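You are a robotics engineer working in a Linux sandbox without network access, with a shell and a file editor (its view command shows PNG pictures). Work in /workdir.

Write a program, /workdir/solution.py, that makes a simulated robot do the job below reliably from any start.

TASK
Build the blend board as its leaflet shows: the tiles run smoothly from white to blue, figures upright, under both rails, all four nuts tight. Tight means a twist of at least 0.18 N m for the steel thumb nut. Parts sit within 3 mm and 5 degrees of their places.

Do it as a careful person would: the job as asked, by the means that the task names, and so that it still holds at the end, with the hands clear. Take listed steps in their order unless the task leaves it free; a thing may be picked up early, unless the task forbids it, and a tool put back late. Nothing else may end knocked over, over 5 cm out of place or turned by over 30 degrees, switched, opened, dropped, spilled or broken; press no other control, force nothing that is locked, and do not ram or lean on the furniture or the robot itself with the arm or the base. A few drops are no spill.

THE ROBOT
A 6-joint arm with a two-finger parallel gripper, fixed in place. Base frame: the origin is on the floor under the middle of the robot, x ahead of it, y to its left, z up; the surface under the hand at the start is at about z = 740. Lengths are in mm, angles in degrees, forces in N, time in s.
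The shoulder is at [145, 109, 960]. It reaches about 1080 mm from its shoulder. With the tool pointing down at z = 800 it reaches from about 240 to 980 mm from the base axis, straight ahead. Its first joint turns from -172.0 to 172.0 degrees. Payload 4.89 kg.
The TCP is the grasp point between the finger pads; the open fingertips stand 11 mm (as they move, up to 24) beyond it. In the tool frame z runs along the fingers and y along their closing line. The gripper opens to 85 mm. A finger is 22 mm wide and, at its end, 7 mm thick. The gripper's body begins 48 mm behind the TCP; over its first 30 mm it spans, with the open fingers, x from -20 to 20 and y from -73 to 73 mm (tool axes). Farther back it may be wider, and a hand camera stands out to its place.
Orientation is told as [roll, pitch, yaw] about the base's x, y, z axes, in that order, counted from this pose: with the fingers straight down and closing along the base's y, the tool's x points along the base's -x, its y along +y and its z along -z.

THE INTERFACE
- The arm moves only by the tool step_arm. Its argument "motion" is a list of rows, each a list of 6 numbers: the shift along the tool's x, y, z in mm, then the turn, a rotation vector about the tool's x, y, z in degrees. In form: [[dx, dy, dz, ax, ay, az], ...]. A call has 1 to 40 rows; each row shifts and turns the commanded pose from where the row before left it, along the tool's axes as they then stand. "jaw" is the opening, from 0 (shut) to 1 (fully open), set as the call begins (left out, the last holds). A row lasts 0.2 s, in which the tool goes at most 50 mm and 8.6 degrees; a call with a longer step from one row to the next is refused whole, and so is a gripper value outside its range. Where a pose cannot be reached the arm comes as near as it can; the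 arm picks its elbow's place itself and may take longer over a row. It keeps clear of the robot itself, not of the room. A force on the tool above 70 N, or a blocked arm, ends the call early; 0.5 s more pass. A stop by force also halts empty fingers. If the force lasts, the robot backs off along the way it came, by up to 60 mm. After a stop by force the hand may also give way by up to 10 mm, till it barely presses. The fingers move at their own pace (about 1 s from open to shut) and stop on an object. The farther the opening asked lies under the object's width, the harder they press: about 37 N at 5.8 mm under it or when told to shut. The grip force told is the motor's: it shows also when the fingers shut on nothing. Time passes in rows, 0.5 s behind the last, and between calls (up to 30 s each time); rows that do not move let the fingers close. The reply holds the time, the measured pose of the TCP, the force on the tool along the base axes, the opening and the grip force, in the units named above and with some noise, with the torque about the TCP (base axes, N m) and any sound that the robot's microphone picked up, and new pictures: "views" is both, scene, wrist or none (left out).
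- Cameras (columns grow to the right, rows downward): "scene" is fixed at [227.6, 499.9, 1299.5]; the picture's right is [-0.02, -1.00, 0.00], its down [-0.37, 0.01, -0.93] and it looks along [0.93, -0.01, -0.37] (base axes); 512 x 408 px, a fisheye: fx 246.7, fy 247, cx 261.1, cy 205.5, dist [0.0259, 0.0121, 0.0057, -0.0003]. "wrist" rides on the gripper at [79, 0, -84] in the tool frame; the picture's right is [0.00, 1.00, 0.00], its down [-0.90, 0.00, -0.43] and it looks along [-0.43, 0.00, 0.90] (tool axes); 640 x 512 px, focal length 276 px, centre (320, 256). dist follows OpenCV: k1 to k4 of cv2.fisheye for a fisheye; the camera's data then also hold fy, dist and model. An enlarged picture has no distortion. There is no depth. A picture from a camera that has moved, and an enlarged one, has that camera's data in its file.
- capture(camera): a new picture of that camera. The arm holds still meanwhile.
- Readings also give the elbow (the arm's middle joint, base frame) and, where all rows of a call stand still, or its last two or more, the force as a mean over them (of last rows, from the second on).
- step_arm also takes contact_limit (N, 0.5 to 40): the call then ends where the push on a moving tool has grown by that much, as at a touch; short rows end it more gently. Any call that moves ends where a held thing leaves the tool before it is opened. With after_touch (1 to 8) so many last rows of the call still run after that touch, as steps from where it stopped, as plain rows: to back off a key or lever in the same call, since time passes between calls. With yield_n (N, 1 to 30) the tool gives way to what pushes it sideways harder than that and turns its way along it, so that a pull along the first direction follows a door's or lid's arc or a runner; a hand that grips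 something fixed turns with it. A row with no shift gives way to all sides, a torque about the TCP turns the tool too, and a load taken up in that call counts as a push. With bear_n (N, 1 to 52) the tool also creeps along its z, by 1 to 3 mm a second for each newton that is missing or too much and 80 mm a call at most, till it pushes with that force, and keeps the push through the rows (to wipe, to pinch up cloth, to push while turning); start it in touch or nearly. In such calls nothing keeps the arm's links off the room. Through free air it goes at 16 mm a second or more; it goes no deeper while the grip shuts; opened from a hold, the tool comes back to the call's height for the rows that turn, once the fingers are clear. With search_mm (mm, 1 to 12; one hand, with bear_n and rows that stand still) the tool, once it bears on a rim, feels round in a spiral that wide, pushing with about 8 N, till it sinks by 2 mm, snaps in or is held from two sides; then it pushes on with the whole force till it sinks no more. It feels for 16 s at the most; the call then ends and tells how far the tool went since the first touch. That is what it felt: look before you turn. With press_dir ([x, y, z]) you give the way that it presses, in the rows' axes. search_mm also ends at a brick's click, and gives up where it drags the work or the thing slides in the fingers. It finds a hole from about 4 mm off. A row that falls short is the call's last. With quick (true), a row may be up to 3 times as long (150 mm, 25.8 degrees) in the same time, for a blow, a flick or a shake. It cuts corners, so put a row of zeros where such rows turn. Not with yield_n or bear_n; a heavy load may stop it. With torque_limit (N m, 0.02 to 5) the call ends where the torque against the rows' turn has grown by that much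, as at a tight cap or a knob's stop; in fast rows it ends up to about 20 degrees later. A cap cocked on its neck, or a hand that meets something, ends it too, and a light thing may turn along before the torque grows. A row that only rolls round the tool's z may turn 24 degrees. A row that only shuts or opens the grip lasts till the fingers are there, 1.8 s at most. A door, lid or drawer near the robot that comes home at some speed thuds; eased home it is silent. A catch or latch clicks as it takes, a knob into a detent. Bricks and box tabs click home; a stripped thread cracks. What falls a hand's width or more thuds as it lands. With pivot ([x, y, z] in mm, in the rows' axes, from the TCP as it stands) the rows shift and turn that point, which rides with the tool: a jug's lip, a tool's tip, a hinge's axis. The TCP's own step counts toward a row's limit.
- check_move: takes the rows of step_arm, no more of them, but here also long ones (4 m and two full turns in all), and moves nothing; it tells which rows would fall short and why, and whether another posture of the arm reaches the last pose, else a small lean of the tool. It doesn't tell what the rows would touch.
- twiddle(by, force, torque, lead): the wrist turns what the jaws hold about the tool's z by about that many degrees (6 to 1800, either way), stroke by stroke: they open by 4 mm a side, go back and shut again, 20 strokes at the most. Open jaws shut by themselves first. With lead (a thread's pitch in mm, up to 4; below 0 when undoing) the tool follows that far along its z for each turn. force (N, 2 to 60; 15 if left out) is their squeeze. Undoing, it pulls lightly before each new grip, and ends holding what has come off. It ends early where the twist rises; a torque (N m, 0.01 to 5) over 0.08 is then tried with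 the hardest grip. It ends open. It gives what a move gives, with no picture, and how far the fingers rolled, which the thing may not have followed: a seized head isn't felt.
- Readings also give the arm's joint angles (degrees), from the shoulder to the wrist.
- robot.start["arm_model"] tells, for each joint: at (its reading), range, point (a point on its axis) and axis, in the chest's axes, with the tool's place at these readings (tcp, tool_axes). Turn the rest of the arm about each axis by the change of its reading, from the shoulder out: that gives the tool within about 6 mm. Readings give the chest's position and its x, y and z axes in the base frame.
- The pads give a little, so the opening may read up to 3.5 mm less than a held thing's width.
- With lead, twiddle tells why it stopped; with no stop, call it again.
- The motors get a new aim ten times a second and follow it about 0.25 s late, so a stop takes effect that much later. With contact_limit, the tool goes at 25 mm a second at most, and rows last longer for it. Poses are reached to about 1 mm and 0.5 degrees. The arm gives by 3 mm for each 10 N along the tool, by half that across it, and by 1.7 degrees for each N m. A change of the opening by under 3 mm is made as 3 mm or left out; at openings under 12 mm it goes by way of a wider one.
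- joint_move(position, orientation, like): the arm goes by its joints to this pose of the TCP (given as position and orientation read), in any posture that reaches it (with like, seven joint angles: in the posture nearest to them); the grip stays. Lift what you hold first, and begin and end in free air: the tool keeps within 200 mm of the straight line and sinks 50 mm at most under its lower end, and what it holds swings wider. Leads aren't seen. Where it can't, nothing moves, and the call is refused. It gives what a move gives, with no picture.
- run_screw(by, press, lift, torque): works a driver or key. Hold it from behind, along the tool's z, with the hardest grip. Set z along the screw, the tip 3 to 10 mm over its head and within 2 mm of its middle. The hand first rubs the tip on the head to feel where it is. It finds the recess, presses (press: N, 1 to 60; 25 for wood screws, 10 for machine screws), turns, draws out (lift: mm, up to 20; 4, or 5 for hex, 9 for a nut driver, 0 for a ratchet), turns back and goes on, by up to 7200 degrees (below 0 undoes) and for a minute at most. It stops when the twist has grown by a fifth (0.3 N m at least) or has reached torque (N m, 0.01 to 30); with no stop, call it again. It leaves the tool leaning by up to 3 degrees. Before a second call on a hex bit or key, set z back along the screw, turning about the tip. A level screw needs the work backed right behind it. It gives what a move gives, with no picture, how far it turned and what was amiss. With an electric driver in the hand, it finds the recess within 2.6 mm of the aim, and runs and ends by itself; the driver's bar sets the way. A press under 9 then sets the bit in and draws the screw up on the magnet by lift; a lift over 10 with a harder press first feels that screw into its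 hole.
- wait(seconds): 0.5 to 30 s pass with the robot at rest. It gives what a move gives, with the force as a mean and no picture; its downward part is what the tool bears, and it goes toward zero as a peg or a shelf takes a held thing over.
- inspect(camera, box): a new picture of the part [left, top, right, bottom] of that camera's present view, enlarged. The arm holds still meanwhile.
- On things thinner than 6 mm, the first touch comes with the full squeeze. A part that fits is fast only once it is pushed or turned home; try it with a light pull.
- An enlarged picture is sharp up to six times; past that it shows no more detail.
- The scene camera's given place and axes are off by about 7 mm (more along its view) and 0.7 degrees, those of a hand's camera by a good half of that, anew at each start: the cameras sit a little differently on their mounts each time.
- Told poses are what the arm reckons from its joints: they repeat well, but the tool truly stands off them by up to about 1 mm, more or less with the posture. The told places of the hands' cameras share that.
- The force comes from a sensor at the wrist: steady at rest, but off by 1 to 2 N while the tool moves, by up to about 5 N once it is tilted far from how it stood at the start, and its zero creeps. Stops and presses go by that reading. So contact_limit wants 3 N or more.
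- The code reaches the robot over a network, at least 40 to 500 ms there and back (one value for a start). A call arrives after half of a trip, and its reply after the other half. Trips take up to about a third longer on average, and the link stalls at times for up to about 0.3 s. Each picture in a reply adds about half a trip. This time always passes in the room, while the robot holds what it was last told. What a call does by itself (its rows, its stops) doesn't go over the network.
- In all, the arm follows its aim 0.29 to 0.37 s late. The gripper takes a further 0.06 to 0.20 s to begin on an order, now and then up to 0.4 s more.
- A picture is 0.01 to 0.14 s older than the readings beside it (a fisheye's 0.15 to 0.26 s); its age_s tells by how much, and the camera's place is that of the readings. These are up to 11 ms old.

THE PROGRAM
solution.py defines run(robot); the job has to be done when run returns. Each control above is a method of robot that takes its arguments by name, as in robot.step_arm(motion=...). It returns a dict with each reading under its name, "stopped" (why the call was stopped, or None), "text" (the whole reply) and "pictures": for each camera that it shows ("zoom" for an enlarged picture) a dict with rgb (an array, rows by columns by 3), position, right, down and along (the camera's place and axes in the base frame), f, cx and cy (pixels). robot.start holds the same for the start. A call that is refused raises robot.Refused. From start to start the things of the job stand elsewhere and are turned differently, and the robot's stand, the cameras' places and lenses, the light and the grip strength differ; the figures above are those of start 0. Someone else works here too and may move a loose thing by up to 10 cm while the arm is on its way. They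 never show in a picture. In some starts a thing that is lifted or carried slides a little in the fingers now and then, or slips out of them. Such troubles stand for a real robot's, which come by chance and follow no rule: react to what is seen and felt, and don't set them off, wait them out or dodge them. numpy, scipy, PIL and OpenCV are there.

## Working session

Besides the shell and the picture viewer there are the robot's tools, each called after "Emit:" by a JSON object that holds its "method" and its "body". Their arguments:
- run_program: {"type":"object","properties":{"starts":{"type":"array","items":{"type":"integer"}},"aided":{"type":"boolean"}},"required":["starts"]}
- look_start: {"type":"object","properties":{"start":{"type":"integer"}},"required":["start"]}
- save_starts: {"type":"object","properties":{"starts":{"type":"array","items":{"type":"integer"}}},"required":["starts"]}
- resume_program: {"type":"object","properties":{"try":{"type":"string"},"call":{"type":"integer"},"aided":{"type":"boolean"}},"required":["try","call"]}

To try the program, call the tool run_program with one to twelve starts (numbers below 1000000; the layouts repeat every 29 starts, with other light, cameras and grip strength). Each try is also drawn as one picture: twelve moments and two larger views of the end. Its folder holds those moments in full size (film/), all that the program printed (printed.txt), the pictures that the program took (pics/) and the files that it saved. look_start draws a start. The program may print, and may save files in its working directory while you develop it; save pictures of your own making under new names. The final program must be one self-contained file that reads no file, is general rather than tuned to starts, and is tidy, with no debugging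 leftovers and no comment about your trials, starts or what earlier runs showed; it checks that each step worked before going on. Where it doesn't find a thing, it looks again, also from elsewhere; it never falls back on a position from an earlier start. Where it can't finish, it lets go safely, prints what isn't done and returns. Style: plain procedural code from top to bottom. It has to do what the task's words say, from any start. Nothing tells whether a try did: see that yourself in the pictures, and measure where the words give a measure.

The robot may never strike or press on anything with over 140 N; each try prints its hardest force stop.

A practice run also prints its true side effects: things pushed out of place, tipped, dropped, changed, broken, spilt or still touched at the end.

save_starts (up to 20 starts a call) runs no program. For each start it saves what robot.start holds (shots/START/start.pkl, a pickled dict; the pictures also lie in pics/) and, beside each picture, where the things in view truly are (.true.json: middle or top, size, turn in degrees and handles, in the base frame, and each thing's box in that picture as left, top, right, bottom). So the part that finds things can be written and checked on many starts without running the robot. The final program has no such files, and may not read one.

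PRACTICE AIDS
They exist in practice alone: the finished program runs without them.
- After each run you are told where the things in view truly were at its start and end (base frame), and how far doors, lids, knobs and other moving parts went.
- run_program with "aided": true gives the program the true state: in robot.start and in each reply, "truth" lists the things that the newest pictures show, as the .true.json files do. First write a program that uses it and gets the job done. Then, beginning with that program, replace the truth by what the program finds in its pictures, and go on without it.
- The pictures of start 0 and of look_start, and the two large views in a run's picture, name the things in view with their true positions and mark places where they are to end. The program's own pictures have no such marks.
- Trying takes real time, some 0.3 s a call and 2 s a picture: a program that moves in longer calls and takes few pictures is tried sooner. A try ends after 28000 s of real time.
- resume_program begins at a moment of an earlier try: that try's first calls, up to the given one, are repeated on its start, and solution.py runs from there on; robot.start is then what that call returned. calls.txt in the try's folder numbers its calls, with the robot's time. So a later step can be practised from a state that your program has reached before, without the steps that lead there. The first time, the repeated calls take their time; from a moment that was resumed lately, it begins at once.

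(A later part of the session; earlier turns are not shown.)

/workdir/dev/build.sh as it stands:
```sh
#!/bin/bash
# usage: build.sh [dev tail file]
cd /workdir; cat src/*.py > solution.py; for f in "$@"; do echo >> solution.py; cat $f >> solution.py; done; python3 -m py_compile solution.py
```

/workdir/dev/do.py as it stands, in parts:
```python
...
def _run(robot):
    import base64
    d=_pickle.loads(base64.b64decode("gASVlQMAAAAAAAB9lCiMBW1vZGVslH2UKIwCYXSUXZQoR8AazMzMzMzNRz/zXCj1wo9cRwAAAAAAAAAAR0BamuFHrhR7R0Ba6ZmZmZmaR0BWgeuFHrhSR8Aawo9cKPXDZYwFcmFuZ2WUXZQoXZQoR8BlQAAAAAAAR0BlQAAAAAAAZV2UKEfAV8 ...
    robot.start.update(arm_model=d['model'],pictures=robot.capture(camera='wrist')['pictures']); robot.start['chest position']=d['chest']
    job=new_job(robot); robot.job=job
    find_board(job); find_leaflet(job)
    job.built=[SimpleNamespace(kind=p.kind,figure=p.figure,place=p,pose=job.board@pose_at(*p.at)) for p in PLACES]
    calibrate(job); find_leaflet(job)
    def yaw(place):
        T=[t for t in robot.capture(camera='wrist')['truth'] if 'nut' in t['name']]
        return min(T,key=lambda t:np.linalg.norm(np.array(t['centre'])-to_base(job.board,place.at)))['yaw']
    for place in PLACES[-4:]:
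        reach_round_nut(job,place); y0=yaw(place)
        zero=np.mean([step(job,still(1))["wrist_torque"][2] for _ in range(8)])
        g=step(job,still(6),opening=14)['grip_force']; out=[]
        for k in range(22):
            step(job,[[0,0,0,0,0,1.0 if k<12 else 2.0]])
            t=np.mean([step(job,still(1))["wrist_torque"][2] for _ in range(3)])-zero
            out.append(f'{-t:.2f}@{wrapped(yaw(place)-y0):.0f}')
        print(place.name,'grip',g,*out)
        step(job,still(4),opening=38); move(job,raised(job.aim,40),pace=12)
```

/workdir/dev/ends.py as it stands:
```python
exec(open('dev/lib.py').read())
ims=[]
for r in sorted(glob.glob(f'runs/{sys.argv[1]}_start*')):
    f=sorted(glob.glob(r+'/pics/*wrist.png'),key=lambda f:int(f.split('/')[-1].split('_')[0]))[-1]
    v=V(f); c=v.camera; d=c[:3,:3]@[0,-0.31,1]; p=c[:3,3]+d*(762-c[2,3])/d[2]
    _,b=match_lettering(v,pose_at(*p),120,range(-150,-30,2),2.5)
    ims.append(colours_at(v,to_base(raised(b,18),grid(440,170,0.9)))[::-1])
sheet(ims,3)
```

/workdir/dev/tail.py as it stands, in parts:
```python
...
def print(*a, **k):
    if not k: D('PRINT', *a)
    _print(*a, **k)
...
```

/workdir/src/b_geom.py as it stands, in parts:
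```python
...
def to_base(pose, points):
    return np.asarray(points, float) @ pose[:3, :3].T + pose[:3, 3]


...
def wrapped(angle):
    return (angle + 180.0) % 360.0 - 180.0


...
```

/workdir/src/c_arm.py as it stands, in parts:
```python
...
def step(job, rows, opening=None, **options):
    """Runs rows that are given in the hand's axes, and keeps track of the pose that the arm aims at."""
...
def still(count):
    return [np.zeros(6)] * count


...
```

```bash
cd /workdir; python3 - <<'EOF'
s=open('dev/do.py').read()
i=s.index("        for k in range(22):"); j=s.index("        step(job,still(4),opening=38)")
s=s[:i]+'''        def go(d):
            r=step(job,[[0,0,0,0,0,d]],views='wrist')
            y=min([t for t in r['truth'] if 'nut' in t['name']],key=lambda t:np.linalg.norm(np.array(t['centre'])-to_base(job.board,place.at)))['yaw']
            return f'{100*(r["wrist_torque"][2]-zero):.0f}@{wrapped(y-y0):.0f}'
        print(place.name,'grip',g,'undo',*[go(2) for k in range(16)])
        print('  decay',*[f'{100*(step(job,still(1))["wrist_torque"][2]-zero):.0f}' for k in range(4)])
        print('  redo',*[go(-2) for k in range(34)])
'''+s[j:]
open('dev/do.py','w').write(s)
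EOF
dev/build.sh dev/tail.py dev/do.py
```

```text
(no output)
```

Emit:
{"method": "resume_program", "body": {"try": "022_start1009", "call": 685, "aided": true}}

```text
start 1009: the program ran to its end; ended at 2194 s after 311 calls; force stops 0; side effects: none; picture: runs/024_start1009/film.png
truly, at the start (base frame, mm): blend board middle [785.0, -78.0, 772.0], turned -90.0 degrees; canvas tile middle [537.0, -326.0, 749.0], turned -101.0 degrees; canvas tile middle [487.0, 180.0, 749.0], turned 68.0 degrees; canvas tile middle [924.0, -370.0, 749.0], turned -116.0 degrees; canvas tile middle [876.0, 245.0, 749.0], turned -66.0 degrees; canvas tile middle [732.0, -351.0, 749.0], turned 77.0 degrees; canvas tile middle [567.0, 230.0, 749.0], turned 13.0 degrees; canvas tile middle [742.0, 201.0, 749.0], turned 155.0 degrees; clamp rail middle [880.0, -60.0, 745.0], turned -90.0 degrees; clamp rail middle [678.0, -29.0, 745.0], turned -90.0 degrees; steel thumb nut middle [578.0, 65.0, 747.0], turned 65.0 degrees; steel thumb nut middle [580.0, -183.0, 747.0], turned 125.0 degrees; steel thumb nut middle [765.0, -417.0, 747.0], turned -35.0 degrees; blue pot lid middle [655.0, -486.0, 746.0], turned -90.0 degrees
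truly, at the end (base frame, mm): blend board middle [784.0, -77.0, 772.0], turned -90.0 degrees; canvas tile middle [791.0, -78.0, 771.0], turned -90.0 degrees; canvas tile middle [790.0, -125.0, 771.0], turned -90.0 degrees; canvas tile middle [790.0, -171.0, 771.0], turned -90.0 degrees; canvas tile middle [790.0, -218.0, 771.0], turned -91.0 degrees; clamp rail middle [828.0, -78.0, 785.0], turned -90.0 degrees; clamp rail middle [756.0, -77.0, 785.0], turned -90.0 degrees; steel thumb nut middle [754.0, -259.0, 798.0], turned 142.0 degrees; steel thumb nut middle [826.0, -259.0, 798.0], turned -27.0 degrees; small retarder jar middle [807.0, -486.0, 771.0], turned -90.0 degrees; white pot lid middle [731.0, -486.0, 746.0], turned -90.0 degrees; blue pot lid middle [655.0, -486.0, 746.0], turned -90.0 degrees; small mist bottle middle [883.0, -486.0, 777.0], turned -90.0 degrees; blend board leaflet middle [1025.0, -102.0, 873.0], turned -87.0 degrees; purple paint pot middle [731.0, -558.0, 762.0], turned -90.0 degrees; purple pot lid middle [807.0, -558.0, 746.0], turned -90.0 degrees
nut 1 grip 22.0 undo -7@0 -2@0 -4@0 -9@1 -16@1 -21@1 -25@2 -16@4 -21@6 -18@8 -16@10 -11@12 -9@14 -8@16 -7@18 -5@20
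  decay -4 -3 -4 -3
  redo 5@20 6@19 7@17 8@15 10@13 13@12 12@10 15@9 18@8 21@6 25@5 26@3 23@3 20@2 17@2 16@2 13@2 16@2 13@1 10@1 6@1 5@1 4@1 0@1 8@1 13@1 20@1 26@1 22@0 19@0 15@0 18@0 15@0 13@0
nut 2 grip 21.3 undo -17@0 -12@0 -12@1 -11@1 -10@1 -8@1 -9@1 -7@1 -2@1 -7@1 -12@1 -18@2 -18@2 -16@5 -14@7 -13@8
  decay -6 -3 -4 -5
  redo 13@9 17@8 16@7 19@5 19@4 20@3 25@2 22@1 19@1 19@1 16@0 15@0 12@0 10@0 9@0 6@0 3@0 2@0 0@0 10@0 17@0 22@0 22@-1 20@-1 21@-1 18@-1 17@-2 15@-2 12@-2 10@-2 9@-2 6@-2 4@-2 -2@-2
nut 3 grip 21.6 undo -5@0 -0@0 -3@0 -9@0 -17@0 -18@1 -25@2 -18@4 -15@6 -16@8 -12@10 -12@12 -7@14 -6@16 -4@18 -5@20
  decay -2 -2 -3 -3
  redo 7@19 5@17 7@16 10@14 11@13 13@11 17@10 14@8 19@7 22@6 20@4 26@3 23@3 21@3 18@2 18@2 16@2 14@2 13@2 9@2 7@2 6@2 5@2 -0@2 7@2 14@2 22@1 23@1 22@1 19@1 18@0 16@0 10@0 14@0
nut 4 grip 21.9 undo -6@0 -6@0 1@0 -7@0 -10@1 -17@1 -19@1 -19@3 -19@5 -13@7 -14@9 -11@11 -8@13 -8@15 -6@17 -6@19
  decay -3 -3 -3 -4
  redo 5@19 5@17 6@16 8@14 9@13 10@11 13@9 15@8 15@6 14@5 22@4 24@2 21@2 20@1 18@1 16@1 15@1 11@0 10@0 7@0 7@0 5@0 4@0 -0@0 6@0 10@0 17@0 23@0 20@-1 17@-1 18@-1 16@-1 13@-1 13@-2
```

```bash
cd /workdir; echo 'KEEP=lambda s:True;DROP=0' > dev/do.py; dev/final.sh; cmp solution.py dev/final_v1.py && cmp solution.py runs/022_start1001/solution.py && echo same
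```

```text
unused ['run']
fields never read []
blank runs 0 lines 1742
same
```

Emit:
{"method": "run_program", "body": {"starts": [2028,2029,2030,2031,2032,2033,2034,2035,2036,2037,2038,2039]}}

```text
start 2028: the program ran to its end; ended at 1793 s after 593 calls; force stops 0; side effects: none; picture: runs/025_start2028/film.png
truly, at the start (base frame, mm): blend board middle [823.0, -20.0, 772.0], turned -93.0 degrees; canvas tile middle [837.0, -270.0, 749.0], turned 171.0 degrees; canvas tile middle [630.0, -74.0, 749.0], turned 16.0 degrees; canvas tile middle [669.0, -371.0, 749.0], turned -79.0 degrees; canvas tile middle [585.0, 224.0, 749.0], turned -12.0 degrees; canvas tile middle [756.0, -365.0, 749.0], turned 129.0 degrees; canvas tile middle [952.0, 343.0, 749.0], turned 20.0 degrees; canvas tile middle [804.0, 233.0, 749.0], turned 42.0 degrees; clamp rail middle [959.0, 37.0, 745.0], turned 83.0 degrees; clamp rail middle [697.0, -85.0, 745.0], turned -91.0 degrees; steel thumb nut middle [713.0, 178.0, 747.0], turned 4.0 degrees; steel thumb nut middle [736.0, 276.0, 747.0], turned 31.0 degrees; steel thumb nut middle [597.0, -338.0, 747.0], turned 21.0 degrees
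truly, at the end (base frame, mm): blend board middle [822.0, -20.0, 772.0], turned -93.0 degrees; canvas tile middle [836.0, 121.0, 771.0], turned -93.0 degrees; canvas tile middle [834.0, 73.0, 771.0], turned -93.0 degrees; canvas tile middle [831.0, 26.0, 771.0], turned -93.0 degrees; canvas tile middle [829.0, -21.0, 771.0], turned -93.0 degrees; canvas tile middle [827.0, -67.0, 771.0], turned -93.0 degrees; canvas tile middle [824.0, -115.0, 771.0], turned -93.0 degrees; canvas tile middle [822.0, -162.0, 771.0], turned -93.0 degrees; clamp rail middle [865.0, -22.0, 785.0], turned 87.0 degrees; clamp rail middle [794.0, -19.0, 785.0], turned -93.0 degrees; steel thumb nut middle [874.0, 160.0, 798.0], turned -23.0 degrees; steel thumb nut middle [803.0, 163.0, 798.0], turned -9.0 degrees; steel thumb nut middle [784.0, -200.0, 798.0], turned 43.0 degrees; steel thumb nut middle [856.0, -204.0, 798.0], turned -41.0 degrees; blend board leaflet middle [1126.0, 50.0, 873.0], turned -90.0 degrees
lay the 80% tile: the tile is not where it was
nut 1 holds a twist of 0.27 N m.
nut 2 holds a twist of 0.27 N m.
nut 3 holds a twist of 0.27 N m.
nut 4 holds a twist of 0.27 N m.
The blend board is built.

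start 2029: the program ran to its end; ended at 1757 s after 604 calls; force stops 0; side effects: none; picture: runs/025_start2029/film.png
truly, at the start (base frame, mm): blend board middle [860.0, -63.0, 772.0], turned -91.0 degrees; canvas tile middle [951.0, -383.0, 749.0], turned 65.0 degrees; canvas tile middle [665.0, -8.0, 749.0], turned 128.0 degrees; canvas tile middle [826.0, -334.0, 749.0], turned 37.0 degrees; canvas tile middle [914.0, 278.0, 749.0], turned 58.0 degrees; canvas tile middle [694.0, -299.0, 749.0], turned -164.0 degrees; canvas tile middle [741.0, 261.0, 749.0], turned -149.0 degrees; canvas tile middle [1010.0, 268.0, 749.0], turned 99.0 degrees; clamp rail middle [991.0, -35.0, 745.0], turned 88.0 degrees; clamp rail middle [750.0, -40.0, 745.0], turned -90.0 degrees; steel thumb nut middle [599.0, 230.0, 747.0], turned 117.0 degrees; steel thumb nut middle [636.0, 120.0, 747.0], turned 50.0 degrees; steel thumb nut middle [624.0, -126.0, 747.0], turned -121.0 degrees; steel thumb nut middle [868.0, -423.0, 747.0], turned 49.0 degrees
truly, at the end (base frame, mm): blend board middle [859.0, -63.0, 772.0], turned -91.0 degrees; canvas tile middle [868.0, 79.0, 771.0], turned -91.0 degrees; canvas tile middle [867.0, 32.0, 771.0], turned -91.0 degrees; canvas tile middle [867.0, -16.0, 771.0], turned -91.0 degrees; canvas tile middle [866.0, -63.0, 771.0], turned -91.0 degrees; canvas tile middle [865.0, -109.0, 771.0], turned -91.0 degrees; canvas tile middle [865.0, -157.0, 771.0], turned -91.0 degrees; canvas tile middle [865.0, -204.0, 771.0], turned -91.0 degrees; clamp rail middle [903.0, -63.0, 785.0], turned 89.0 degrees; clamp rail middle [831.0, -62.0, 785.0], turned -91.0 degrees; steel thumb nut middle [833.0, 120.0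, 798.0], turned 89.0 degrees; steel thumb nut middle [905.0, 119.0, 798.0], turned 21.0 degrees; steel thumb nut middle [828.0, -244.0, 798.0], turned -112.0 degrees; steel thumb nut middle [900.0, -245.0, 798.0], turned 59.0 degrees; blend board leaflet middle [1156.0, -54.0, 873.0], turned -95.0 degrees
lay the 5% tile: the tile is not where it was
nut 1 holds a twist of 0.24 N m.
nut 2 holds a twist of 0.27 N m.
nut 3 holds a twist of 0.27 N m.
nut 4 holds a twist of 0.21 N m.
The blend board is built.

start 2030: the program ran to its end; ended at 1645 s after 579 calls; force stops 0; side effects: none; picture: runs/025_start2030/film.png
truly, at the start (base frame, mm): blend board middle [801.0, 12.0, 772.0], turned -88.0 degrees; canvas tile middle [658.0, -283.0, 749.0], turned 167.0 degrees; canvas tile middle [572.0, 148.0, 749.0], turned -152.0 degrees; canvas tile middle [790.0, -271.0, 749.0], turned 169.0 degrees; canvas tile middle [890.0, 299.0, 749.0], turned -36.0 degrees; canvas tile middle [575.0, 57.0, 749.0], turned -49.0 degrees; canvas tile middle [483.0, 150.0, 749.0], turned 33.0 degrees; canvas tile middle [970.0, 270.0, 749.0], turned 21.0 degrees; clamp rail middle [920.0, -19.0, 745.0], turned -90.0 degrees; clamp rail middle [693.0, -9.0, 745.0], turned -88.0 degrees; steel thumb nut middle [633.0, -116.0, 747.0], turned 140.0 degrees
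truly, at the end (base frame, mm): blend board middle [800.0, 12.0, 772.0], turned -88.0 degrees; canvas tile middle [803.0, 154.0, 771.0], turned -88.0 degrees; canvas tile middle [804.0, 107.0, 771.0], turned -88.0 degrees; canvas tile middle [805.0, 60.0, 771.0], turned -88.0 degrees; canvas tile middle [807.0, 12.0, 771.0], turned -88.0 degrees; canvas tile middle [809.0, -34.0, 771.0], turned -88.0 degrees; canvas tile middle [810.0, -82.0, 771.0], turned -88.0 degrees; canvas tile middle [813.0, -128.0, 771.0], turned -88.0 degrees; clamp rail middle [844.0, 14.0, 785.0], turned -88.0 degrees; clamp rail middle [772.0, 11.0, 785.0], turned -88.0 degrees; steel thumb nut middle [837.0, 196.0, 798.0], turned -5.0 degrees; steel thumb nut middle [765.0, 193.0, 798.0], turned 135.0 degrees; steel thumb nut middle [778.0, -171.0, 798.0], turned -150.0 degrees; steel thumb nut middle [850.0, -168.0, 798.0], turned -112.0 degrees; blend board leaflet middle [1129.0, -10.0, 873.0], turned -90.0 degrees
lay the 5% tile: the tile is not where it was
nut 1 holds a twist of 0.26 N m.
nut 2 holds a twist of 0.25 N m.
nut 3 holds a twist of 0.26 N m.
nut 4 holds a twist of 0.27 N m.
The blend board is built.

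start 2031: the program ran to its end; ended at 1855 s after 679 calls; force stops 0; side effects: none; picture: runs/025_start2031/film.png
truly, at the start (base frame, mm): blend board middle [832.0, -62.0, 772.0], turned -91.0 degrees; canvas tile middle [818.0, -402.0, 749.0], turned -29.0 degrees; canvas tile middle [872.0, 218.0, 749.0], turned -54.0 degrees; canvas tile middle [717.0, -393.0, 749.0], turned 148.0 degrees; canvas tile middle [761.0, 195.0, 749.0], turned 160.0 degrees; canvas tile middle [974.0, -280.0, 749.0], turned -163.0 degrees; canvas tile middle [597.0, 181.0, 749.0], turned 157.0 degrees; canvas tile middle [952.0, 267.0, 749.0], turned -24.0 degrees; clamp rail middle [967.0, -33.0, 745.0], turned -79.0 degrees; clamp rail middle [692.0, -66.0, 745.0], turned -89.0 degrees; steel thumb nut middle [705.0, 284.0, 747.0], turned -39.0 degrees; steel thumb nut middle [577.0, 251.0, 747.0], turned -158.0 degrees; steel thumb nut middle [832.0, -328.0, 747.0], turned 166.0 degrees; steel thumb nut middle [604.0, -72.0, 747.0], turned 14.0 degrees
truly, at the end (base frame, mm): blend board middle [832.0, -61.0, 772.0], turned -91.0 degrees; canvas tile middle [841.0, 80.0, 771.0], turned -91.0 degrees; canvas tile middle [840.0, 32.0, 771.0], turned -91.0 degrees; canvas tile middle [839.0, -14.0, 771.0], turned -91.0 degrees; canvas tile middle [838.0, -61.0, 771.0], turned -91.0 degrees; canvas tile middle [837.0, -108.0, 771.0], turned -91.0 degrees; canvas tile middle [837.0, -155.0, 771.0], turned -91.0 degrees; canvas tile middle [835.0, -203.0, 771.0], turned -91.0 degrees; clamp rail middle [875.0, -62.0, 785.0], turned -91.0 degrees; clamp rail middle [803.0, -61.0, 785.0], turned -91.0 degrees; steel thumb nut middle [878.0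, 120.0, 798.0], turned -69.0 degrees; steel thumb nut middle [806.0, 121.0, 798.0], turned 15.0 degrees; steel thumb nut middle [871.0, -244.0, 798.0], turned 175.0 degrees; steel thumb nut middle [799.0, -243.0, 798.0], turned 24.0 degrees; blend board leaflet middle [1129.0, -60.0, 873.0], turned -90.0 degrees
start nut 4: the nut is not in the fingers
nut 1 holds a twist of 0.24 N m.
nut 2 holds a twist of 0.22 N m.
nut 3 holds a twist of 0.23 N m.
nut 4 holds a twist of 0.24 N m.
The blend board is built.

start 2032: the program ran to its end; ended at 1645 s after 522 calls; force stops 0; side effects: none; picture: runs/025_start2032/film.png
truly, at the start (base frame, mm): blend board middle [756.0, -141.0, 772.0], turned -91.0 degrees; canvas tile middle [781.0, -397.0, 749.0], turned -180.0 degrees; canvas tile middle [797.0, 145.0, 749.0], turned 7.0 degrees; canvas tile middle [505.0, -231.0, 749.0], turned -32.0 degrees; canvas tile middle [727.0, 157.0, 749.0], turned -15.0 degrees; canvas tile middle [614.0, -407.0, 749.0], turned 92.0 degrees; canvas tile middle [840.0, 232.0, 749.0], turned -132.0 degrees; canvas tile middle [598.0, 136.0, 749.0], turned -22.0 degrees; clamp rail middle [855.0, -192.0, 745.0], turned -90.0 degrees; clamp rail middle [651.0, -126.0, 745.0], turned -91.0 degrees; steel thumb nut middle [603.0, 251.0, 747.0], turned 143.0 degrees; steel thumb nut middle [595.0, -12.0, 747.0], turned -151.0 degrees; steel thumb nut middle [777.0, -469.0, 747.0], turned -59.0 degrees; steel thumb nut middle [479.0, -304.0, 747.0], turned -36.0 degrees
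truly, at the end (base frame, mm): blend board middle [756.0, -141.0, 772.0], turned -91.0 degrees; canvas tile middle [766.0, 0.0, 771.0], turned -91.0 degrees; canvas tile middle [764.0, -48.0, 771.0], turned -91.0 degrees; canvas tile middle [763.0, -95.0, 771.0], turned -91.0 degrees; canvas tile middle [762.0, -142.0, 771.0], turned -91.0 degrees; canvas tile middle [761.0, -188.0, 771.0], turned -91.0 degrees; canvas tile middle [761.0, -235.0, 771.0], turned -91.0 degrees; canvas tile middle [759.0, -282.0, 771.0], turned -91.0 degrees; clamp rail middle [799.0, -142.0, 785.0], turned -91.0 degrees; clamp rail middle [726.0, -140.0, 785.0], turned -91.0 degrees; steel thumb nut middle [730.0, 42.0, 798.0], turned -54.0 degrees; steel thumb nut middle [802.0, 40.0, 798.0], turned -156.0 degrees; steel thumb nut middle [795.0, -324.0, 798.0], turned -52.0 degrees; steel thumb nut middle [723.0, -322.0, 798.0], turned -4.0 degrees; blend board leaflet middle [1025.0, -183.0, 873.0], turned -94.0 degrees
nut 1 holds a twist of 0.27 N m.
nut 2 holds a twist of 0.27 N m.
nut 3 holds a twist of 0.25 N m.
nut 4 holds a twist of 0.30 N m.
The blend board is built.

start 2033: the program ran to its end; ended at 1753 s after 546 calls; force stops 0; side effects: none; picture: runs/025_start2033/film.png
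truly, at the start (base frame, mm): blend board middle [771.0, -53.0, 772.0], turned -91.0 degrees; canvas tile middle [741.0, -355.0, 749.0], turned -59.0 degrees; canvas tile middle [737.0, 276.0, 749.0], turned 82.0 degrees; canvas tile middle [573.0, -384.0, 749.0], turned -172.0 degrees; canvas tile middle [840.0, 270.0, 749.0], turned 69.0 degrees; canvas tile middle [550.0, -230.0, 749.0], turned 6.0 degrees; canvas tile middle [549.0, 63.0, 749.0], turned -83.0 degrees; canvas tile middle [812.0, 350.0, 749.0], turned 58.0 degrees; clamp rail middle [899.0, -27.0, 745.0], turned 96.0 degrees; clamp rail middle [650.0, 50.0, 745.0], turned 88.0 degrees; steel thumb nut middle [523.0, 187.0, 747.0], turned -4.0 degrees; steel thumb nut middle [507.0, -36.0, 747.0], turned -98.0 degrees; steel thumb nut middle [569.0, -81.0, 747.0], turned -108.0 degrees; steel thumb nut middle [830.0, -312.0, 747.0], turned -70.0 degrees
truly, at the end (base frame, mm): blend board middle [771.0, -53.0, 772.0], turned -91.0 degrees; canvas tile middle [781.0, 88.0, 771.0], turned -91.0 degrees; canvas tile middle [780.0, 41.0, 771.0], turned -91.0 degrees; canvas tile middle [779.0, -6.0, 771.0], turned -92.0 degrees; canvas tile middle [778.0, -53.0, 771.0], turned -91.0 degrees; canvas tile middle [776.0, -100.0, 771.0], turned -91.0 degrees; canvas tile middle [775.0, -147.0, 771.0], turned -91.0 degrees; canvas tile middle [774.0, -194.0, 771.0], turned -91.0 degrees; clamp rail middle [814.0, -54.0, 785.0], turned 89.0 degrees; clamp rail middle [741.0, -52.0, 785.0], turned 89.0 degrees; steel thumb nut middle [818.0, 128.0, 798.0], turned -32.0 degrees; steel thumb nut middle [737.0, -234.0, 798.0], turned -98.0 degrees; steel thumb nut middle [746.0, 130.0, 798.0], turned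 -99.0 degrees; steel thumb nut middle [809.0, -236.0, 798.0], turned -36.0 degrees; blend board leaflet middle [1069.0, -11.0, 873.0], turned -92.0 degrees
nut 1 holds a twist of 0.28 N m.
nut 2 holds a twist of 0.26 N m.
nut 3 holds a twist of 0.27 N m.
nut 4 holds a twist of 0.25 N m.
The blend board is built.

start 2034: the program ran to its end; ended at 1869 s after 564 calls; force stops 0; side effects: none; picture: runs/025_start2034/film.png
truly, at the start (base frame, mm): blend board middle [768.0, -50.0, 772.0], turned -89.0 degrees; canvas tile middle [650.0, -351.0, 749.0], turned 166.0 degrees; canvas tile middle [458.0, 79.0, 749.0], turned -100.0 degrees; canvas tile middle [759.0, -336.0, 749.0], turned -102.0 degrees; canvas tile middle [934.0, 89.0, 749.0], turned -91.0 degrees; canvas tile middle [574.0, -170.0, 749.0], turned -16.0 degrees; canvas tile middle [724.0, 274.0, 749.0], turned 177.0 degrees; canvas tile middle [845.0, 264.0, 749.0], turned 155.0 degrees; clamp rail middle [880.0, -60.0, 745.0], turned -90.0 degrees; clamp rail middle [653.0, -54.0, 745.0], turned -95.0 degrees; steel thumb nut middle [658.0, 249.0, 747.0], turned 160.0 degrees; steel thumb nut middle [562.0, -78.0, 747.0], turned 32.0 degrees; steel thumb nut middle [938.0, -177.0, 747.0], turned 176.0 degrees
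truly, at the end (base frame, mm): blend board middle [767.0, -50.0, 772.0], turned -89.0 degrees; canvas tile middle [771.0, 91.0, 771.0], turned -88.0 degrees; canvas tile middle [772.0, 45.0, 771.0], turned -89.0 degrees; canvas tile middle [773.0, -3.0, 771.0], turned -89.0 degrees; canvas tile middle [774.0, -50.0, 771.0], turned -89.0 degrees; canvas tile middle [776.0, -97.0, 771.0], turned -89.0 degrees; canvas tile middle [776.0, -143.0, 771.0], turned -89.0 degrees; canvas tile middle [778.0, -190.0, 771.0], turned -89.0 degrees; clamp rail middle [811.0, -49.0, 785.0], turned -89.0 degrees; clamp rail middle [739.0, -50.0, 785.0], turned -89.0 degrees; steel thumb nut middle [734.0, 131.0, 798.0], turned 120.0 degrees; steel thumb nut middle [806.0, 133.0, 798.0], turned 176.0 degrees; steel thumb nut middle [743.0, -233.0, 798.0], turned 41.0 degrees; steel thumb nut middle [815.0, -231.0, 798.0], turned 155.0 degrees; blend board leaflet middle [1079.0, -60.0, 873.0], turned -90.0 degrees
lay the 95% tile: the tile is not where it was
nut 1 holds a twist of 0.26 N m.
nut 2 holds a twist of 0.25 N m.
nut 3 holds a twist of 0.26 N m.
nut 4 holds a twist of 0.27 N m.
The blend board is built.

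start 2035: the program ran to its end; ended at 1661 s after 557 calls; force stops 0; side effects: none; picture: runs/025_start2035/film.png
truly, at the start (base frame, mm): blend board middle [866.0, -44.0, 772.0], turned -95.0 degrees; canvas tile middle [639.0, -156.0, 749.0], turned -19.0 degrees; canvas tile middle [586.0, 79.0, 749.0], turned 107.0 degrees; canvas tile middle [1020.0, -305.0, 749.0], turned -64.0 degrees; canvas tile middle [600.0, 185.0, 749.0], turned -73.0 degrees; canvas tile middle [673.0, -45.0, 749.0], turned -52.0 degrees; canvas tile middle [653.0, 280.0, 749.0], turned -171.0 degrees; canvas tile middle [978.0, 261.0, 749.0], turned -159.0 degrees; clamp rail middle [996.0, -36.0, 745.0], turned -89.0 degrees; clamp rail middle [750.0, -85.0, 745.0], turned -89.0 degrees; steel thumb nut middle [687.0, 47.0, 747.0], turned -22.0 degrees; steel thumb nut middle [672.0, -365.0, 747.0], turned -21.0 degrees
truly, at the end (base frame, mm): blend board middle [865.0, -44.0, 772.0], turned -94.0 degrees; canvas tile middle [883.0, 96.0, 771.0], turned -94.0 degrees; canvas tile middle [879.0, 50.0, 771.0], turned -95.0 degrees; canvas tile middle [875.0, 2.0, 771.0], turned -94.0 degrees; canvas tile middle [872.0, -44.0, 771.0], turned -94.0 degrees; canvas tile middle [868.0, -91.0, 771.0], turned -94.0 degrees; canvas tile middle [865.0, -138.0, 771.0], turned -95.0 degrees; canvas tile middle [861.0, -185.0, 771.0], turned -95.0 degrees; clamp rail middle [907.0, -48.0, 785.0], turned -95.0 degrees; clamp rail middle [837.0, -42.0, 785.0], turned -95.0 degrees; steel thumb nut middle [850.0, 140.0, 798.0], turned -39.0 degrees; steel thumb nut middle [922.0, 134.0, 798.0], turned -140.0 degrees; steel thumb nut middle [822.0, -223.0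, 798.0], turned -24.0 degrees; steel thumb nut middle [894.0, -229.0, 798.0], turned -116.0 degrees; blend board leaflet middle [1151.0, -5.0, 873.0], turned -86.0 degrees
lay the 20% tile: the tile is not where it was
nut 1 holds a twist of 0.26 N m.
nut 2 holds a twist of 0.26 N m.
nut 3 holds a twist of 0.27 N m.
nut 4 holds a twist of 0.29 N m.
The blend board is built.

start 2036: the program ran to its end; ended at 1632 s after 568 calls; force stops 0; side effects: none; picture: runs/025_start2036/film.png
truly, at the start (base frame, mm): blend board middle [813.0, -60.0, 772.0], turned -90.0 degrees; canvas tile middle [1038.0, -315.0, 749.0], turned -150.0 degrees; canvas tile middle [855.0, 210.0, 749.0], turned -108.0 degrees; canvas tile middle [793.0, -395.0, 749.0], turned 142.0 degrees; canvas tile middle [568.0, 59.0, 749.0], turned 98.0 degrees; canvas tile middle [685.0, -325.0, 749.0], turned 114.0 degrees; canvas tile middle [1023.0, 242.0, 749.0], turned -39.0 degrees; canvas tile middle [772.0, 243.0, 749.0], turned -54.0 degrees; clamp rail middle [911.0, -35.0, 745.0], turned -90.0 degrees; clamp rail middle [699.0, 4.0, 745.0], turned 90.0 degrees; steel thumb nut middle [702.0, 262.0, 747.0], turned 45.0 degrees; steel thumb nut middle [643.0, 66.0, 747.0], turned -145.0 degrees; steel thumb nut middle [587.0, -66.0, 747.0], turned 14.0 degrees; steel thumb nut middle [646.0, -210.0, 747.0], turned 144.0 degrees; blue pot lid middle [705.0, -486.0, 746.0], turned -90.0 degrees; teal paint pot middle [705.0, -558.0, 762.0], turned -90.0 degrees
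truly, at the end (base frame, mm): blend board middle [813.0, -60.0, 772.0], turned -90.0 degrees; canvas tile middle [820.0, 82.0, 771.0], turned -90.0 degrees; canvas tile middle [819.0, 34.0, 771.0], turned -90.0 degrees; canvas tile middle [820.0, -13.0, 771.0], turned -90.0 degrees; canvas tile middle [819.0, -60.0, 771.0], turned -90.0 degrees; canvas tile middle [820.0, -107.0, 771.0], turned -90.0 degrees; canvas tile middle [819.0, -154.0, 771.0], turned -90.0 degrees; canvas tile middle [819.0, -201.0, 771.0], turned -90.0 degrees; clamp rail middle [856.0, -60.0, 785.0], turned -90.0 degrees; clamp rail middle [784.0, -60.0, 785.0], turned 90.0 degrees; steel thumb nut middle [856.0, 122.0, 798.0], turned -7.0 degrees; steel thumb nut middle [784.0, 122.0, 798.0], turned -158.0 degrees; steel thumb nut middle [784.0, -242.0, 798.0], turned 12.0 degrees; steel thumb nut middle [856.0, -242.0, 798.0], turned 138.0 degrees; blend board leaflet middle [1117.0, -49.0, 873.0], turned -91.0 degrees
nut 1 holds a twist of 0.26 N m.
nut 2 holds a twist of 0.26 N m.
nut 3 holds a twist of 0.25 N m.
nut 4 holds a twist of 0.25 N m.
The blend board is built.

start 2037: the program ran to its end; ended at 1873 s after 572 calls; force stops 0; side effects: none; picture: runs/025_start2037/film.png
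truly, at the start (base frame, mm): blend board middle [818.0, -115.0, 772.0], turned -95.0 degrees; canvas tile middle [577.0, -169.0, 749.0], turned 138.0 degrees; canvas tile middle [759.0, 203.0, 749.0], turned 35.0 degrees; canvas tile middle [625.0, -357.0, 749.0], turned 88.0 degrees; canvas tile middle [862.0, 213.0, 749.0], turned -93.0 degrees; canvas tile middle [812.0, -412.0, 749.0], turned 121.0 degrees; canvas tile middle [960.0, 210.0, 749.0], turned -51.0 degrees; canvas tile middle [569.0, 82.0, 749.0], turned 60.0 degrees; clamp rail middle [940.0, -111.0, 745.0], turned -93.0 degrees; clamp rail middle [697.0, -205.0, 745.0], turned -91.0 degrees; steel thumb nut middle [630.0, 13.0, 747.0], turned -80.0 degrees; steel thumb nut middle [894.0, 143.0, 747.0], turned 63.0 degrees; steel thumb nut middle [547.0, -273.0, 747.0], turned -43.0 degrees; steel thumb nut middle [907.0, -358.0, 747.0], turned 163.0 degrees
truly, at the end (base frame, mm): blend board middle [818.0, -114.0, 772.0], turned -95.0 degrees; canvas tile middle [837.0, 25.0, 771.0], turned -95.0 degrees; canvas tile middle [833.0, -22.0, 771.0], turned -95.0 degrees; canvas tile middle [828.0, -68.0, 771.0], turned -95.0 degrees; canvas tile middle [824.0, -115.0, 771.0], turned -95.0 degrees; canvas tile middle [820.0, -162.0, 771.0], turned -95.0 degrees; canvas tile middle [816.0, -209.0, 771.0], turned -95.0 degrees; canvas tile middle [813.0, -256.0, 771.0], turned -95.0 degrees; clamp rail middle [861.0, -118.0, 785.0], turned -95.0 degrees; clamp rail middle [790.0, -111.0, 785.0], turned -95.0 degrees; steel thumb nut middle [805.0, 69.0, 798.0], turned -97.0 degrees; steel thumb nut middle [876.0, 63.0, 798.0], turned -12.0 degrees; steel thumb nut middle [773.0, -293.0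, 798.0], turned -35.0 degrees; steel thumb nut middle [845.0, -299.0, 798.0], turned 161.0 degrees; blend board leaflet middle [1094.0, -93.0, 873.0], turned -93.0 degrees
nut 1 holds a twist of 0.29 N m.
nut 2 holds a twist of 0.25 N m.
nut 3 holds a twist of 0.27 N m.
nut 4 holds a twist of 0.26 N m.
The blend board is built.

start 2038: the program ran to its end; ended at 1857 s after 551 calls; force stops 0; side effects: none; picture: runs/025_start2038/film.png
truly, at the start (base frame, mm): blend board middle [763.0, -14.0, 772.0], turned -92.0 degrees; canvas tile middle [896.0, -258.0, 749.0], turned 108.0 degrees; canvas tile middle [565.0, 325.0, 749.0], turned 134.0 degrees; canvas tile middle [802.0, -336.0, 749.0], turned 102.0 degrees; canvas tile middle [989.0, 331.0, 749.0], turned 59.0 degrees; canvas tile middle [624.0, -255.0, 749.0], turned -101.0 degrees; canvas tile middle [802.0, 273.0, 749.0], turned -138.0 degrees; canvas tile middle [910.0, 275.0, 749.0], turned 10.0 degrees; clamp rail middle [892.0, -2.0, 745.0], turned -88.0 degrees; clamp rail middle [536.0, -39.0, 745.0], turned 93.0 degrees; steel thumb nut middle [685.0, 250.0, 747.0], turned -115.0 degrees; steel thumb nut middle [726.0, 359.0, 747.0], turned -101.0 degrees; steel thumb nut middle [632.0, -131.0, 747.0], turned 63.0 degrees; steel thumb nut middle [538.0, -357.0, 747.0], turned -138.0 degrees; blue pot lid middle [655.0, -436.0, 746.0], turned -90.0 degrees; teal paint pot middle [655.0, -508.0, 762.0], turned -90.0 degrees
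truly, at the end (base frame, mm): blend board middle [763.0, -13.0, 772.0], turned -92.0 degrees; canvas tile middle [774.0, 127.0, 771.0], turned -92.0 degrees; canvas tile middle [772.0, 81.0, 771.0], turned -92.0 degrees; canvas tile middle [771.0, 33.0, 771.0], turned -92.0 degrees; canvas tile middle [770.0, -14.0, 771.0], turned -92.0 degrees; canvas tile middle [768.0, -60.0, 771.0], turned -92.0 degrees; canvas tile middle [767.0, -107.0, 771.0], turned -92.0 degrees; canvas tile middle [765.0, -155.0, 771.0], turned -92.0 degrees; clamp rail middle [807.0, -15.0, 785.0], turned -92.0 degrees; clamp rail middle [734.0, -12.0, 785.0], turned 88.0 degrees; steel thumb nut middle [811.0, 167.0, 798.0], turned 46.0 degrees; steel thumb nut middle [739.0, 169.0, 798.0], turned -136.0 degrees; steel thumb nut middle [800.0, -197.0, 798.0], turned 51.0 degrees; steel thumb nut middle [728.0, -194.0, 798.0], turned -116.0 degrees; blend board leaflet middle [1058.0, -14.0, 873.0], turned -87.0 degrees
start nut 3: the nut is not in the fingers
nut 1 holds a twist of 0.26 N m.
nut 2 holds a twist of 0.25 N m.
nut 3 holds a twist of 0.31 N m.
nut 4 holds a twist of 0.27 N m.
The blend board is built.

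start 2039: the program ran to its end; ended at 1738 s after 566 calls; force stops 0; side effects: none; picture: runs/025_start2039/film.png
truly, at the start (base frame, mm): blend board middle [804.0, -26.0, 772.0], turned -90.0 degrees; canvas tile middle [930.0, -348.0, 749.0], turned 98.0 degrees; canvas tile middle [490.0, 168.0, 749.0], turned 133.0 degrees; canvas tile middle [701.0, -365.0, 749.0], turned -1.0 degrees; canvas tile middle [1026.0, 290.0, 749.0], turned -16.0 degrees; canvas tile middle [837.0, -338.0, 749.0], turned 50.0 degrees; canvas tile middle [783.0, 340.0, 749.0], turned 41.0 degrees; canvas tile middle [837.0, 229.0, 749.0], turned 91.0 degrees; clamp rail middle [931.0, -48.0, 745.0], turned 94.0 degrees; clamp rail middle [659.0, 15.0, 745.0], turned 101.0 degrees; steel thumb nut middle [519.0, 260.0, 747.0], turned 32.0 degrees; steel thumb nut middle [773.0, 240.0, 747.0], turned 51.0 degrees; steel thumb nut middle [928.0, -283.0, 747.0], turned -42.0 degrees; steel thumb nut middle [532.0, -186.0, 747.0], turned -28.0 degrees
truly, at the end (base frame, mm): blend board middle [803.0, -26.0, 772.0], turned -90.0 degrees; canvas tile middle [810.0, 116.0, 771.0], turned -90.0 degrees; canvas tile middle [810.0, 68.0, 771.0], turned -90.0 degrees; canvas tile middle [810.0, 21.0, 771.0], turned -90.0 degrees; canvas tile middle [810.0, -26.0, 771.0], turned -90.0 degrees; canvas tile middle [810.0, -73.0, 771.0], turned -90.0 degrees; canvas tile middle [810.0, -120.0, 771.0], turned -90.0 degrees; canvas tile middle [811.0, -167.0, 771.0], turned -90.0 degrees; clamp rail middle [847.0, -26.0, 785.0], turned 90.0 degrees; clamp rail middle [774.0, -26.0, 785.0], turned 90.0 degrees; steel thumb nut middle [774.0, 156.0, 798.0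], turned -7.0 degrees; steel thumb nut middle [846.0, 157.0, 798.0], turned -36.0 degrees; steel thumb nut middle [847.0, -207.0, 798.0], turned -124.0 degrees; steel thumb nut middle [775.0, -208.0, 798.0], turned -7.0 degrees; blend board leaflet middle [1114.0, 2.0, 873.0], turned -92.0 degrees
lay the 5% tile: the tile is not where it was
nut 1 holds a twist of 0.30 N m.
nut 2 holds a twist of 0.27 N m.
nut 3 holds a twist of 0.29 N m.
nut 4 holds a twist of 0.28 N m.
The blend board is built.
```

Emit:
{"method": "run_program", "body": {"starts": [2040,2041,2042,2043,2044]}}

```text
start 2040: the program ran to its end; ended at 1750 s after 550 calls; force stops 0; side effects: none; picture: runs/026_start2040/film.png
truly, at the start (base frame, mm): blend board middle [863.0, -60.0, 772.0], turned -90.0 degrees; canvas tile middle [776.0, -312.0, 749.0], turned 24.0 degrees; canvas tile middle [606.0, 190.0, 749.0], turned 116.0 degrees; canvas tile middle [923.0, -312.0, 749.0], turned 119.0 degrees; canvas tile middle [711.0, 119.0, 749.0], turned -147.0 degrees; canvas tile middle [831.0, -417.0, 749.0], turned 177.0 degrees; canvas tile middle [780.0, 249.0, 749.0], turned -60.0 degrees; canvas tile middle [919.0, 208.0, 749.0], turned -76.0 degrees; clamp rail middle [980.0, -60.0, 745.0], turned -90.0 degrees; clamp rail middle [708.0, -143.0, 745.0], turned -92.0 degrees; steel thumb nut middle [1002.0, 199.0, 747.0], turned -76.0 degrees; steel thumb nut middle [848.0, 209.0, 747.0], turned -149.0 degrees; steel thumb nut middle [634.0, 64.0, 747.0], turned 30.0 degrees; steel thumb nut middle [638.0, -281.0, 747.0], turned 91.0 degrees
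truly, at the end (base frame, mm): blend board middle [863.0, -60.0, 772.0], turned -90.0 degrees; canvas tile middle [870.0, 80.0, 771.0], turned -90.0 degrees; canvas tile middle [869.0, 34.0, 771.0], turned -90.0 degrees; canvas tile middle [869.0, -13.0, 771.0], turned -90.0 degrees; canvas tile middle [869.0, -61.0, 771.0], turned -90.0 degrees; canvas tile middle [869.0, -107.0, 771.0], turned -90.0 degrees; canvas tile middle [869.0, -155.0, 771.0], turned -90.0 degrees; canvas tile middle [869.0, -201.0, 771.0], turned -90.0 degrees; clamp rail middle [906.0, -60.0, 785.0], turned -90.0 degrees; clamp rail middle [834.0, -60.0, 785.0], turned -90.0 degrees; steel thumb nut middle [834.0, 122.0, 798.0], turned -108.0 degrees; steel thumb nut middle [906.0, 122.0, 798.0], turned 147.0 degrees; steel thumb nut middle [833.0, -242.0, 798.0], turned 14.0 degrees; steel thumb nut middle [905.0, -242.0, 798.0], turned 113.0 degrees; blend board leaflet middle [1167.0, -88.0, 873.0], turned -90.0 degrees
nut 1 holds a twist of 0.28 N m.
nut 2 holds a twist of 0.27 N m.
nut 3 holds a twist of 0.30 N m.
nut 4 holds a twist of 0.26 N m.
The blend board is built.

start 2041: the program ran to its end; ended at 1668 s after 560 calls; force stops 0; side effects: none; picture: runs/026_start2041/film.png
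truly, at the start (base frame, mm): blend board middle [782.0, -241.0, 772.0], turned -136.0 degrees; canvas tile middle [569.0, -403.0, 749.0], turned 77.0 degrees; canvas tile middle [793.0, 180.0, 749.0], turned -22.0 degrees; canvas tile middle [665.0, -596.0, 749.0], turned 47.0 degrees; canvas tile middle [1015.0, -56.0, 749.0], turned -116.0 degrees; canvas tile middle [583.0, -109.0, 749.0], turned -72.0 degrees; canvas tile middle [631.0, 40.0, 749.0], turned 19.0 degrees; canvas tile middle [1096.0, -124.0, 749.0], turned -10.0 degrees; clamp rail middle [883.0, -289.0, 745.0], turned -136.0 degrees; clamp rail middle [723.0, -139.0, 745.0], turned -132.0 degrees; steel thumb nut middle [950.0, 110.0, 747.0], turned -21.0 degrees; steel thumb nut middle [940.0, 44.0, 747.0], turned 9.0 degrees; steel thumb nut middle [631.0, -444.0, 747.0], turned 127.0 degrees; steel thumb nut middle [469.0, -294.0, 747.0], turned 13.0 degrees
truly, at the end (base frame, mm): blend board middle [781.0, -240.0, 772.0], turned -136.0 degrees; canvas tile middle [888.0, -147.0, 771.0], turned -136.0 degrees; canvas tile middle [853.0, -180.0, 771.0], turned -136.0 degrees; canvas tile middle [819.0, -212.0, 771.0], turned -136.0 degrees; canvas tile middle [786.0, -244.0, 771.0], turned -136.0 degrees; canvas tile middle [751.0, -277.0, 771.0], turned -136.0 degrees; canvas tile middle [717.0, -310.0, 771.0], turned -136.0 degrees; canvas tile middle [683.0, -342.0, 771.0], turned -136.0 degrees; clamp rail middle [811.0, -270.0, 785.0], turned -136.0 degrees; clamp rail middle [761.0, -219.0, 785.0], turned -136.0 degrees; steel thumb nut middle [892.0, -93.0, 798.0], turned -80.0 degrees; steel thumb nut middle [942.0, -145.0, 798.0], turned -117.0 degrees; steel thumb nut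 middle [679.0, -397.0, 798.0], turned 44.0 degrees; steel thumb nut middle [629.0, -345.0, 798.0], turned -19.0 degrees; blend board leaflet middle [955.0, -431.0, 873.0], turned -129.0 degrees
nut 1 holds a twist of 0.25 N m.
nut 2 holds a twist of 0.30 N m.
nut 3 holds a twist of 0.26 N m.
nut 4 holds a twist of 0.27 N m.
The blend board is built.

start 2042: the program ran to its end; ended at 2174 s after 728 calls; force stops 0; side effects: none; picture: runs/026_start2042/film.png
truly, at the start (base frame, mm): blend board middle [860.0, -72.0, 772.0], turned -94.0 degrees; canvas tile middle [671.0, -122.0, 749.0], turned 171.0 degrees; canvas tile middle [830.0, 224.0, 749.0], turned 105.0 degrees; canvas tile middle [912.0, -374.0, 749.0], turned -48.0 degrees; canvas tile middle [937.0, 187.0, 749.0], turned 67.0 degrees; canvas tile middle [673.0, -278.0, 749.0], turned -172.0 degrees; canvas tile middle [686.0, 268.0, 749.0], turned 111.0 degrees; canvas tile middle [905.0, 270.0, 749.0], turned -11.0 degrees; clamp rail middle [981.0, -70.0, 745.0], turned -89.0 degrees; clamp rail middle [748.0, -69.0, 745.0], turned -89.0 degrees; steel thumb nut middle [671.0, 88.0, 747.0], turned 7.0 degrees; steel thumb nut middle [632.0, -20.0, 747.0], turned 147.0 degrees; steel thumb nut middle [759.0, -359.0, 747.0], turned -13.0 degrees; steel thumb nut middle [1039.0, -195.0, 747.0], turned -4.0 degrees
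truly, at the end (base frame, mm): blend board middle [860.0, -71.0, 772.0], turned -94.0 degrees; canvas tile middle [876.0, 68.0, 771.0], turned -94.0 degrees; canvas tile middle [873.0, 22.0, 771.0], turned -94.0 degrees; canvas tile middle [870.0, -25.0, 771.0], turned -94.0 degrees; canvas tile middle [867.0, -72.0, 771.0], turned -94.0 degrees; canvas tile middle [864.0, -118.0, 771.0], turned -94.0 degrees; canvas tile middle [861.0, -165.0, 771.0], turned -94.0 degrees; canvas tile middle [858.0, -213.0, 771.0], turned -94.0 degrees; clamp rail middle [903.0, -75.0, 785.0], turned -94.0 degrees; clamp rail middle [832.0, -69.0, 785.0], turned -94.0 degrees; steel thumb nut middle [915.0, 107.0, 798.0], turned -8.0 degrees; steel thumb nut middle [843.0, 112.0, 798.0], turned 134.0 degrees; steel thumb nut middle [820.0, -251.0, 798.0], turned -5.0 degrees; steel thumb nut middle [891.0, -256.0, 798.0], turned -53.0 degrees; blend board leaflet middle [1176.0, -30.0, 873.0], turned -91.0 degrees
lay the 5% tile: the tile is not in the fingers
start nut 2: the nut is not in the fingers
start nut 2: there is no free spot on the table
nut 1 holds a twist of 0.21 N m.
nut 2 holds a twist of 0.24 N m.
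nut 3 holds a twist of 0.20 N m.
nut 4 holds a twist of 0.20 N m.
The blend board is built.

start 2043: the program ran to its end; ended at 1784 s after 610 calls; force stops 0; side effects: none; picture: runs/026_start2043/film.png
truly, at the start (base frame, mm): blend board middle [850.0, -105.0, 772.0], turned -85.0 degrees; canvas tile middle [711.0, -379.0, 749.0], turned -99.0 degrees; canvas tile middle [556.0, 136.0, 749.0], turned -175.0 degrees; canvas tile middle [644.0, -185.0, 749.0], turned -172.0 degrees; canvas tile middle [1012.0, 228.0, 749.0], turned -108.0 degrees; canvas tile middle [488.0, -294.0, 749.0], turned 117.0 degrees; canvas tile middle [847.0, 184.0, 749.0], turned -59.0 degrees; canvas tile middle [637.0, 64.0, 749.0], turned 61.0 degrees; clamp rail middle [985.0, -120.0, 745.0], turned 87.0 degrees; clamp rail middle [707.0, -133.0, 745.0], turned -89.0 degrees; steel thumb nut middle [614.0, -115.0, 747.0], turned -38.0 degrees; steel thumb nut middle [829.0, -432.0, 747.0], turned -131.0 degrees; steel thumb nut middle [1017.0, -426.0, 747.0], turned 130.0 degrees
truly, at the end (base frame, mm): blend board middle [848.0, -105.0, 772.0], turned -85.0 degrees; canvas tile middle [842.0, 36.0, 771.0], turned -85.0 degrees; canvas tile middle [846.0, -10.0, 771.0], turned -85.0 degrees; canvas tile middle [851.0, -57.0, 771.0], turned -85.0 degrees; canvas tile middle [855.0, -104.0, 771.0], turned -85.0 degrees; canvas tile middle [860.0, -151.0, 771.0], turned -85.0 degrees; canvas tile middle [863.0, -198.0, 771.0], turned -85.0 degrees; canvas tile middle [868.0, -244.0, 771.0], turned -85.0 degrees; clamp rail middle [891.0, -102.0, 785.0], turned 95.0 degrees; clamp rail middle [820.0, -107.0, 785.0], turned -85.0 degrees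; steel thumb nut middle [875.0, 80.0, 798.0], turned -81.0 degrees; steel thumb nut middle [803.0, 74.0, 798.0], turned -31.0 degrees; steel thumb nut middle [908.0, -282.0, 798.0], turned -111.0 degrees; steel thumb nut middle [836.0, -289.0, 798.0], turned 150.0 degrees; blend board leaflet middle [1129.0, -110.0, 873.0], turned -90.0 degrees
nut 1 holds a twist of 0.26 N m.
nut 2 holds a twist of 0.25 N m.
nut 3 holds a twist of 0.24 N m.
nut 4 holds a twist of 0.24 N m.
The blend board is built.

start 2044: the program ran to its end; ended at 1660 s after 629 calls; force stops 0; side effects: none; picture: runs/026_start2044/film.png
truly, at the start (base frame, mm): blend board middle [717.0, -305.0, 772.0], turned -136.0 degrees; canvas tile middle [531.0, -593.0, 749.0], turned 24.0 degrees; canvas tile middle [1025.0, -96.0, 749.0], turned -162.0 degrees; canvas tile middle [720.0, -528.0, 749.0], turned 133.0 degrees; canvas tile middle [564.0, -52.0, 749.0], turned 67.0 degrees; canvas tile middle [641.0, -585.0, 749.0], turned -29.0 degrees; canvas tile middle [577.0, -163.0, 749.0], turned 112.0 degrees; canvas tile middle [843.0, -59.0, 749.0], turned 53.0 degrees; clamp rail middle [792.0, -382.0, 745.0], turned -135.0 degrees; clamp rail middle [655.0, -210.0, 745.0], turned -132.0 degrees; steel thumb nut middle [718.0, 38.0, 747.0], turned 62.0 degrees; steel thumb nut middle [700.0, 103.0, 747.0], turned 137.0 degrees; steel thumb nut middle [545.0, -513.0, 747.0], turned -59.0 degrees; steel thumb nut middle [419.0, -419.0, 747.0], turned -49.0 degrees
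truly, at the end (base frame, mm): blend board middle [717.0, -304.0, 772.0], turned -136.0 degrees; canvas tile middle [823.0, -212.0, 771.0], turned -136.0 degrees; canvas tile middle [790.0, -244.0, 771.0], turned -136.0 degrees; canvas tile middle [755.0, -276.0, 771.0], turned -136.0 degrees; canvas tile middle [721.0, -309.0, 771.0], turned -137.0 degrees; canvas tile middle [687.0, -341.0, 771.0], turned -136.0 degrees; canvas tile middle [653.0, -373.0, 771.0], turned -136.0 degrees; canvas tile middle [619.0, -406.0, 771.0], turned -136.0 degrees; clamp rail middle [747.0, -335.0, 785.0], turned -136.0 degrees; clamp rail middle [697.0, -283.0, 785.0], turned -136.0 degrees; steel thumb nut middle [878.0, -210.0, 798.0], turned 58.0 degrees; steel thumb nut middle [829.0, -157.0, 798.0], turned 58.0 degrees; steel thumb nut middle [614.0, -460.0, 798.0], turned 126.0 degrees; steel thumb nut middle [565.0, -408.0, 798.0], turned -67.0 degrees; blend board leaflet middle [933.0, -522.0, 873.0], turned -135.0 degrees
lay the 35% tile: the tile is not where it was
lay the front rail: the rail is not where it was
nut 1 holds a twist of 0.24 N m.
nut 2 holds a twist of 0.20 N m.
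nut 3 holds a twist of 0.21 N m.
nut 4 holds a twist of 0.22 N m.
The blend board is built.
```

```bash
cd /workdir; python3 dev/ends.py "02[56]"; cmp solution.py runs/026_start2044/solution.py && echo same; grep -n '#D\|truth\|open(\|pickle\| D(' solution.py; echo slips $(cat runs/02[256]_start*/printed.txt | grep -c "not in the fingers") in $(grep -l "not in the fingers" runs/02[256]_start*/printed.txt | wc -l); echo moved $(cat runs/02[256]_start*/printed.txt | grep -c "not where it was") in $(grep -l "not where it was" runs/02[256]_start*/printed.txt | wc -l); cat runs/02[256]_start*/printed.txt | grep -v "holds a\|not where\|is built" | cut -d: -f2 | sort | uniq -c; cat runs/02[256]_start*/printed.txt | grep -o "0\.[0-9]* N" | sort | sed -n '1p;$p'; grep -n "^ *#" solution.py | grep -v -- ----
```

```text
same
slips 9 in 8
moved 11 in 10
      4  the nut is not in the fingers
      2  the rail is not in the fingers
      3  the tile is not in the fingers
      1  there is no free spot on the table
      1  there is no room to grip the rail
0.20 N
0.35 N
29:# Paint pots and jars stand beyond the board's blue end.
32:# The leaflet is a leaning sheet; the outlines are those of its two dark pictures of the finished board.
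38:# The print along the board's front edge: bars (left, right, bottom, top) and outlines.
59:# The tiles' figures from white to blue, as 64 x 28 dots of 0.3 mm: 16 hex digits a row, top row first.
98:# Where the parts' tops belong on the board, in the leaflet's order.
963:# The top and the underside of a part: each face's outline, and the edges within it.
1146:    # It is taken to lie a little high, since the fingers feel their way down beside it.
1339:                # This rail stands on its edge. Put down aslant, it sinks flat as the fingers open.
1464:# Shifts along a rail (mm) and turns (degrees) to try, one after the other, when it meets a stud's tip.
```

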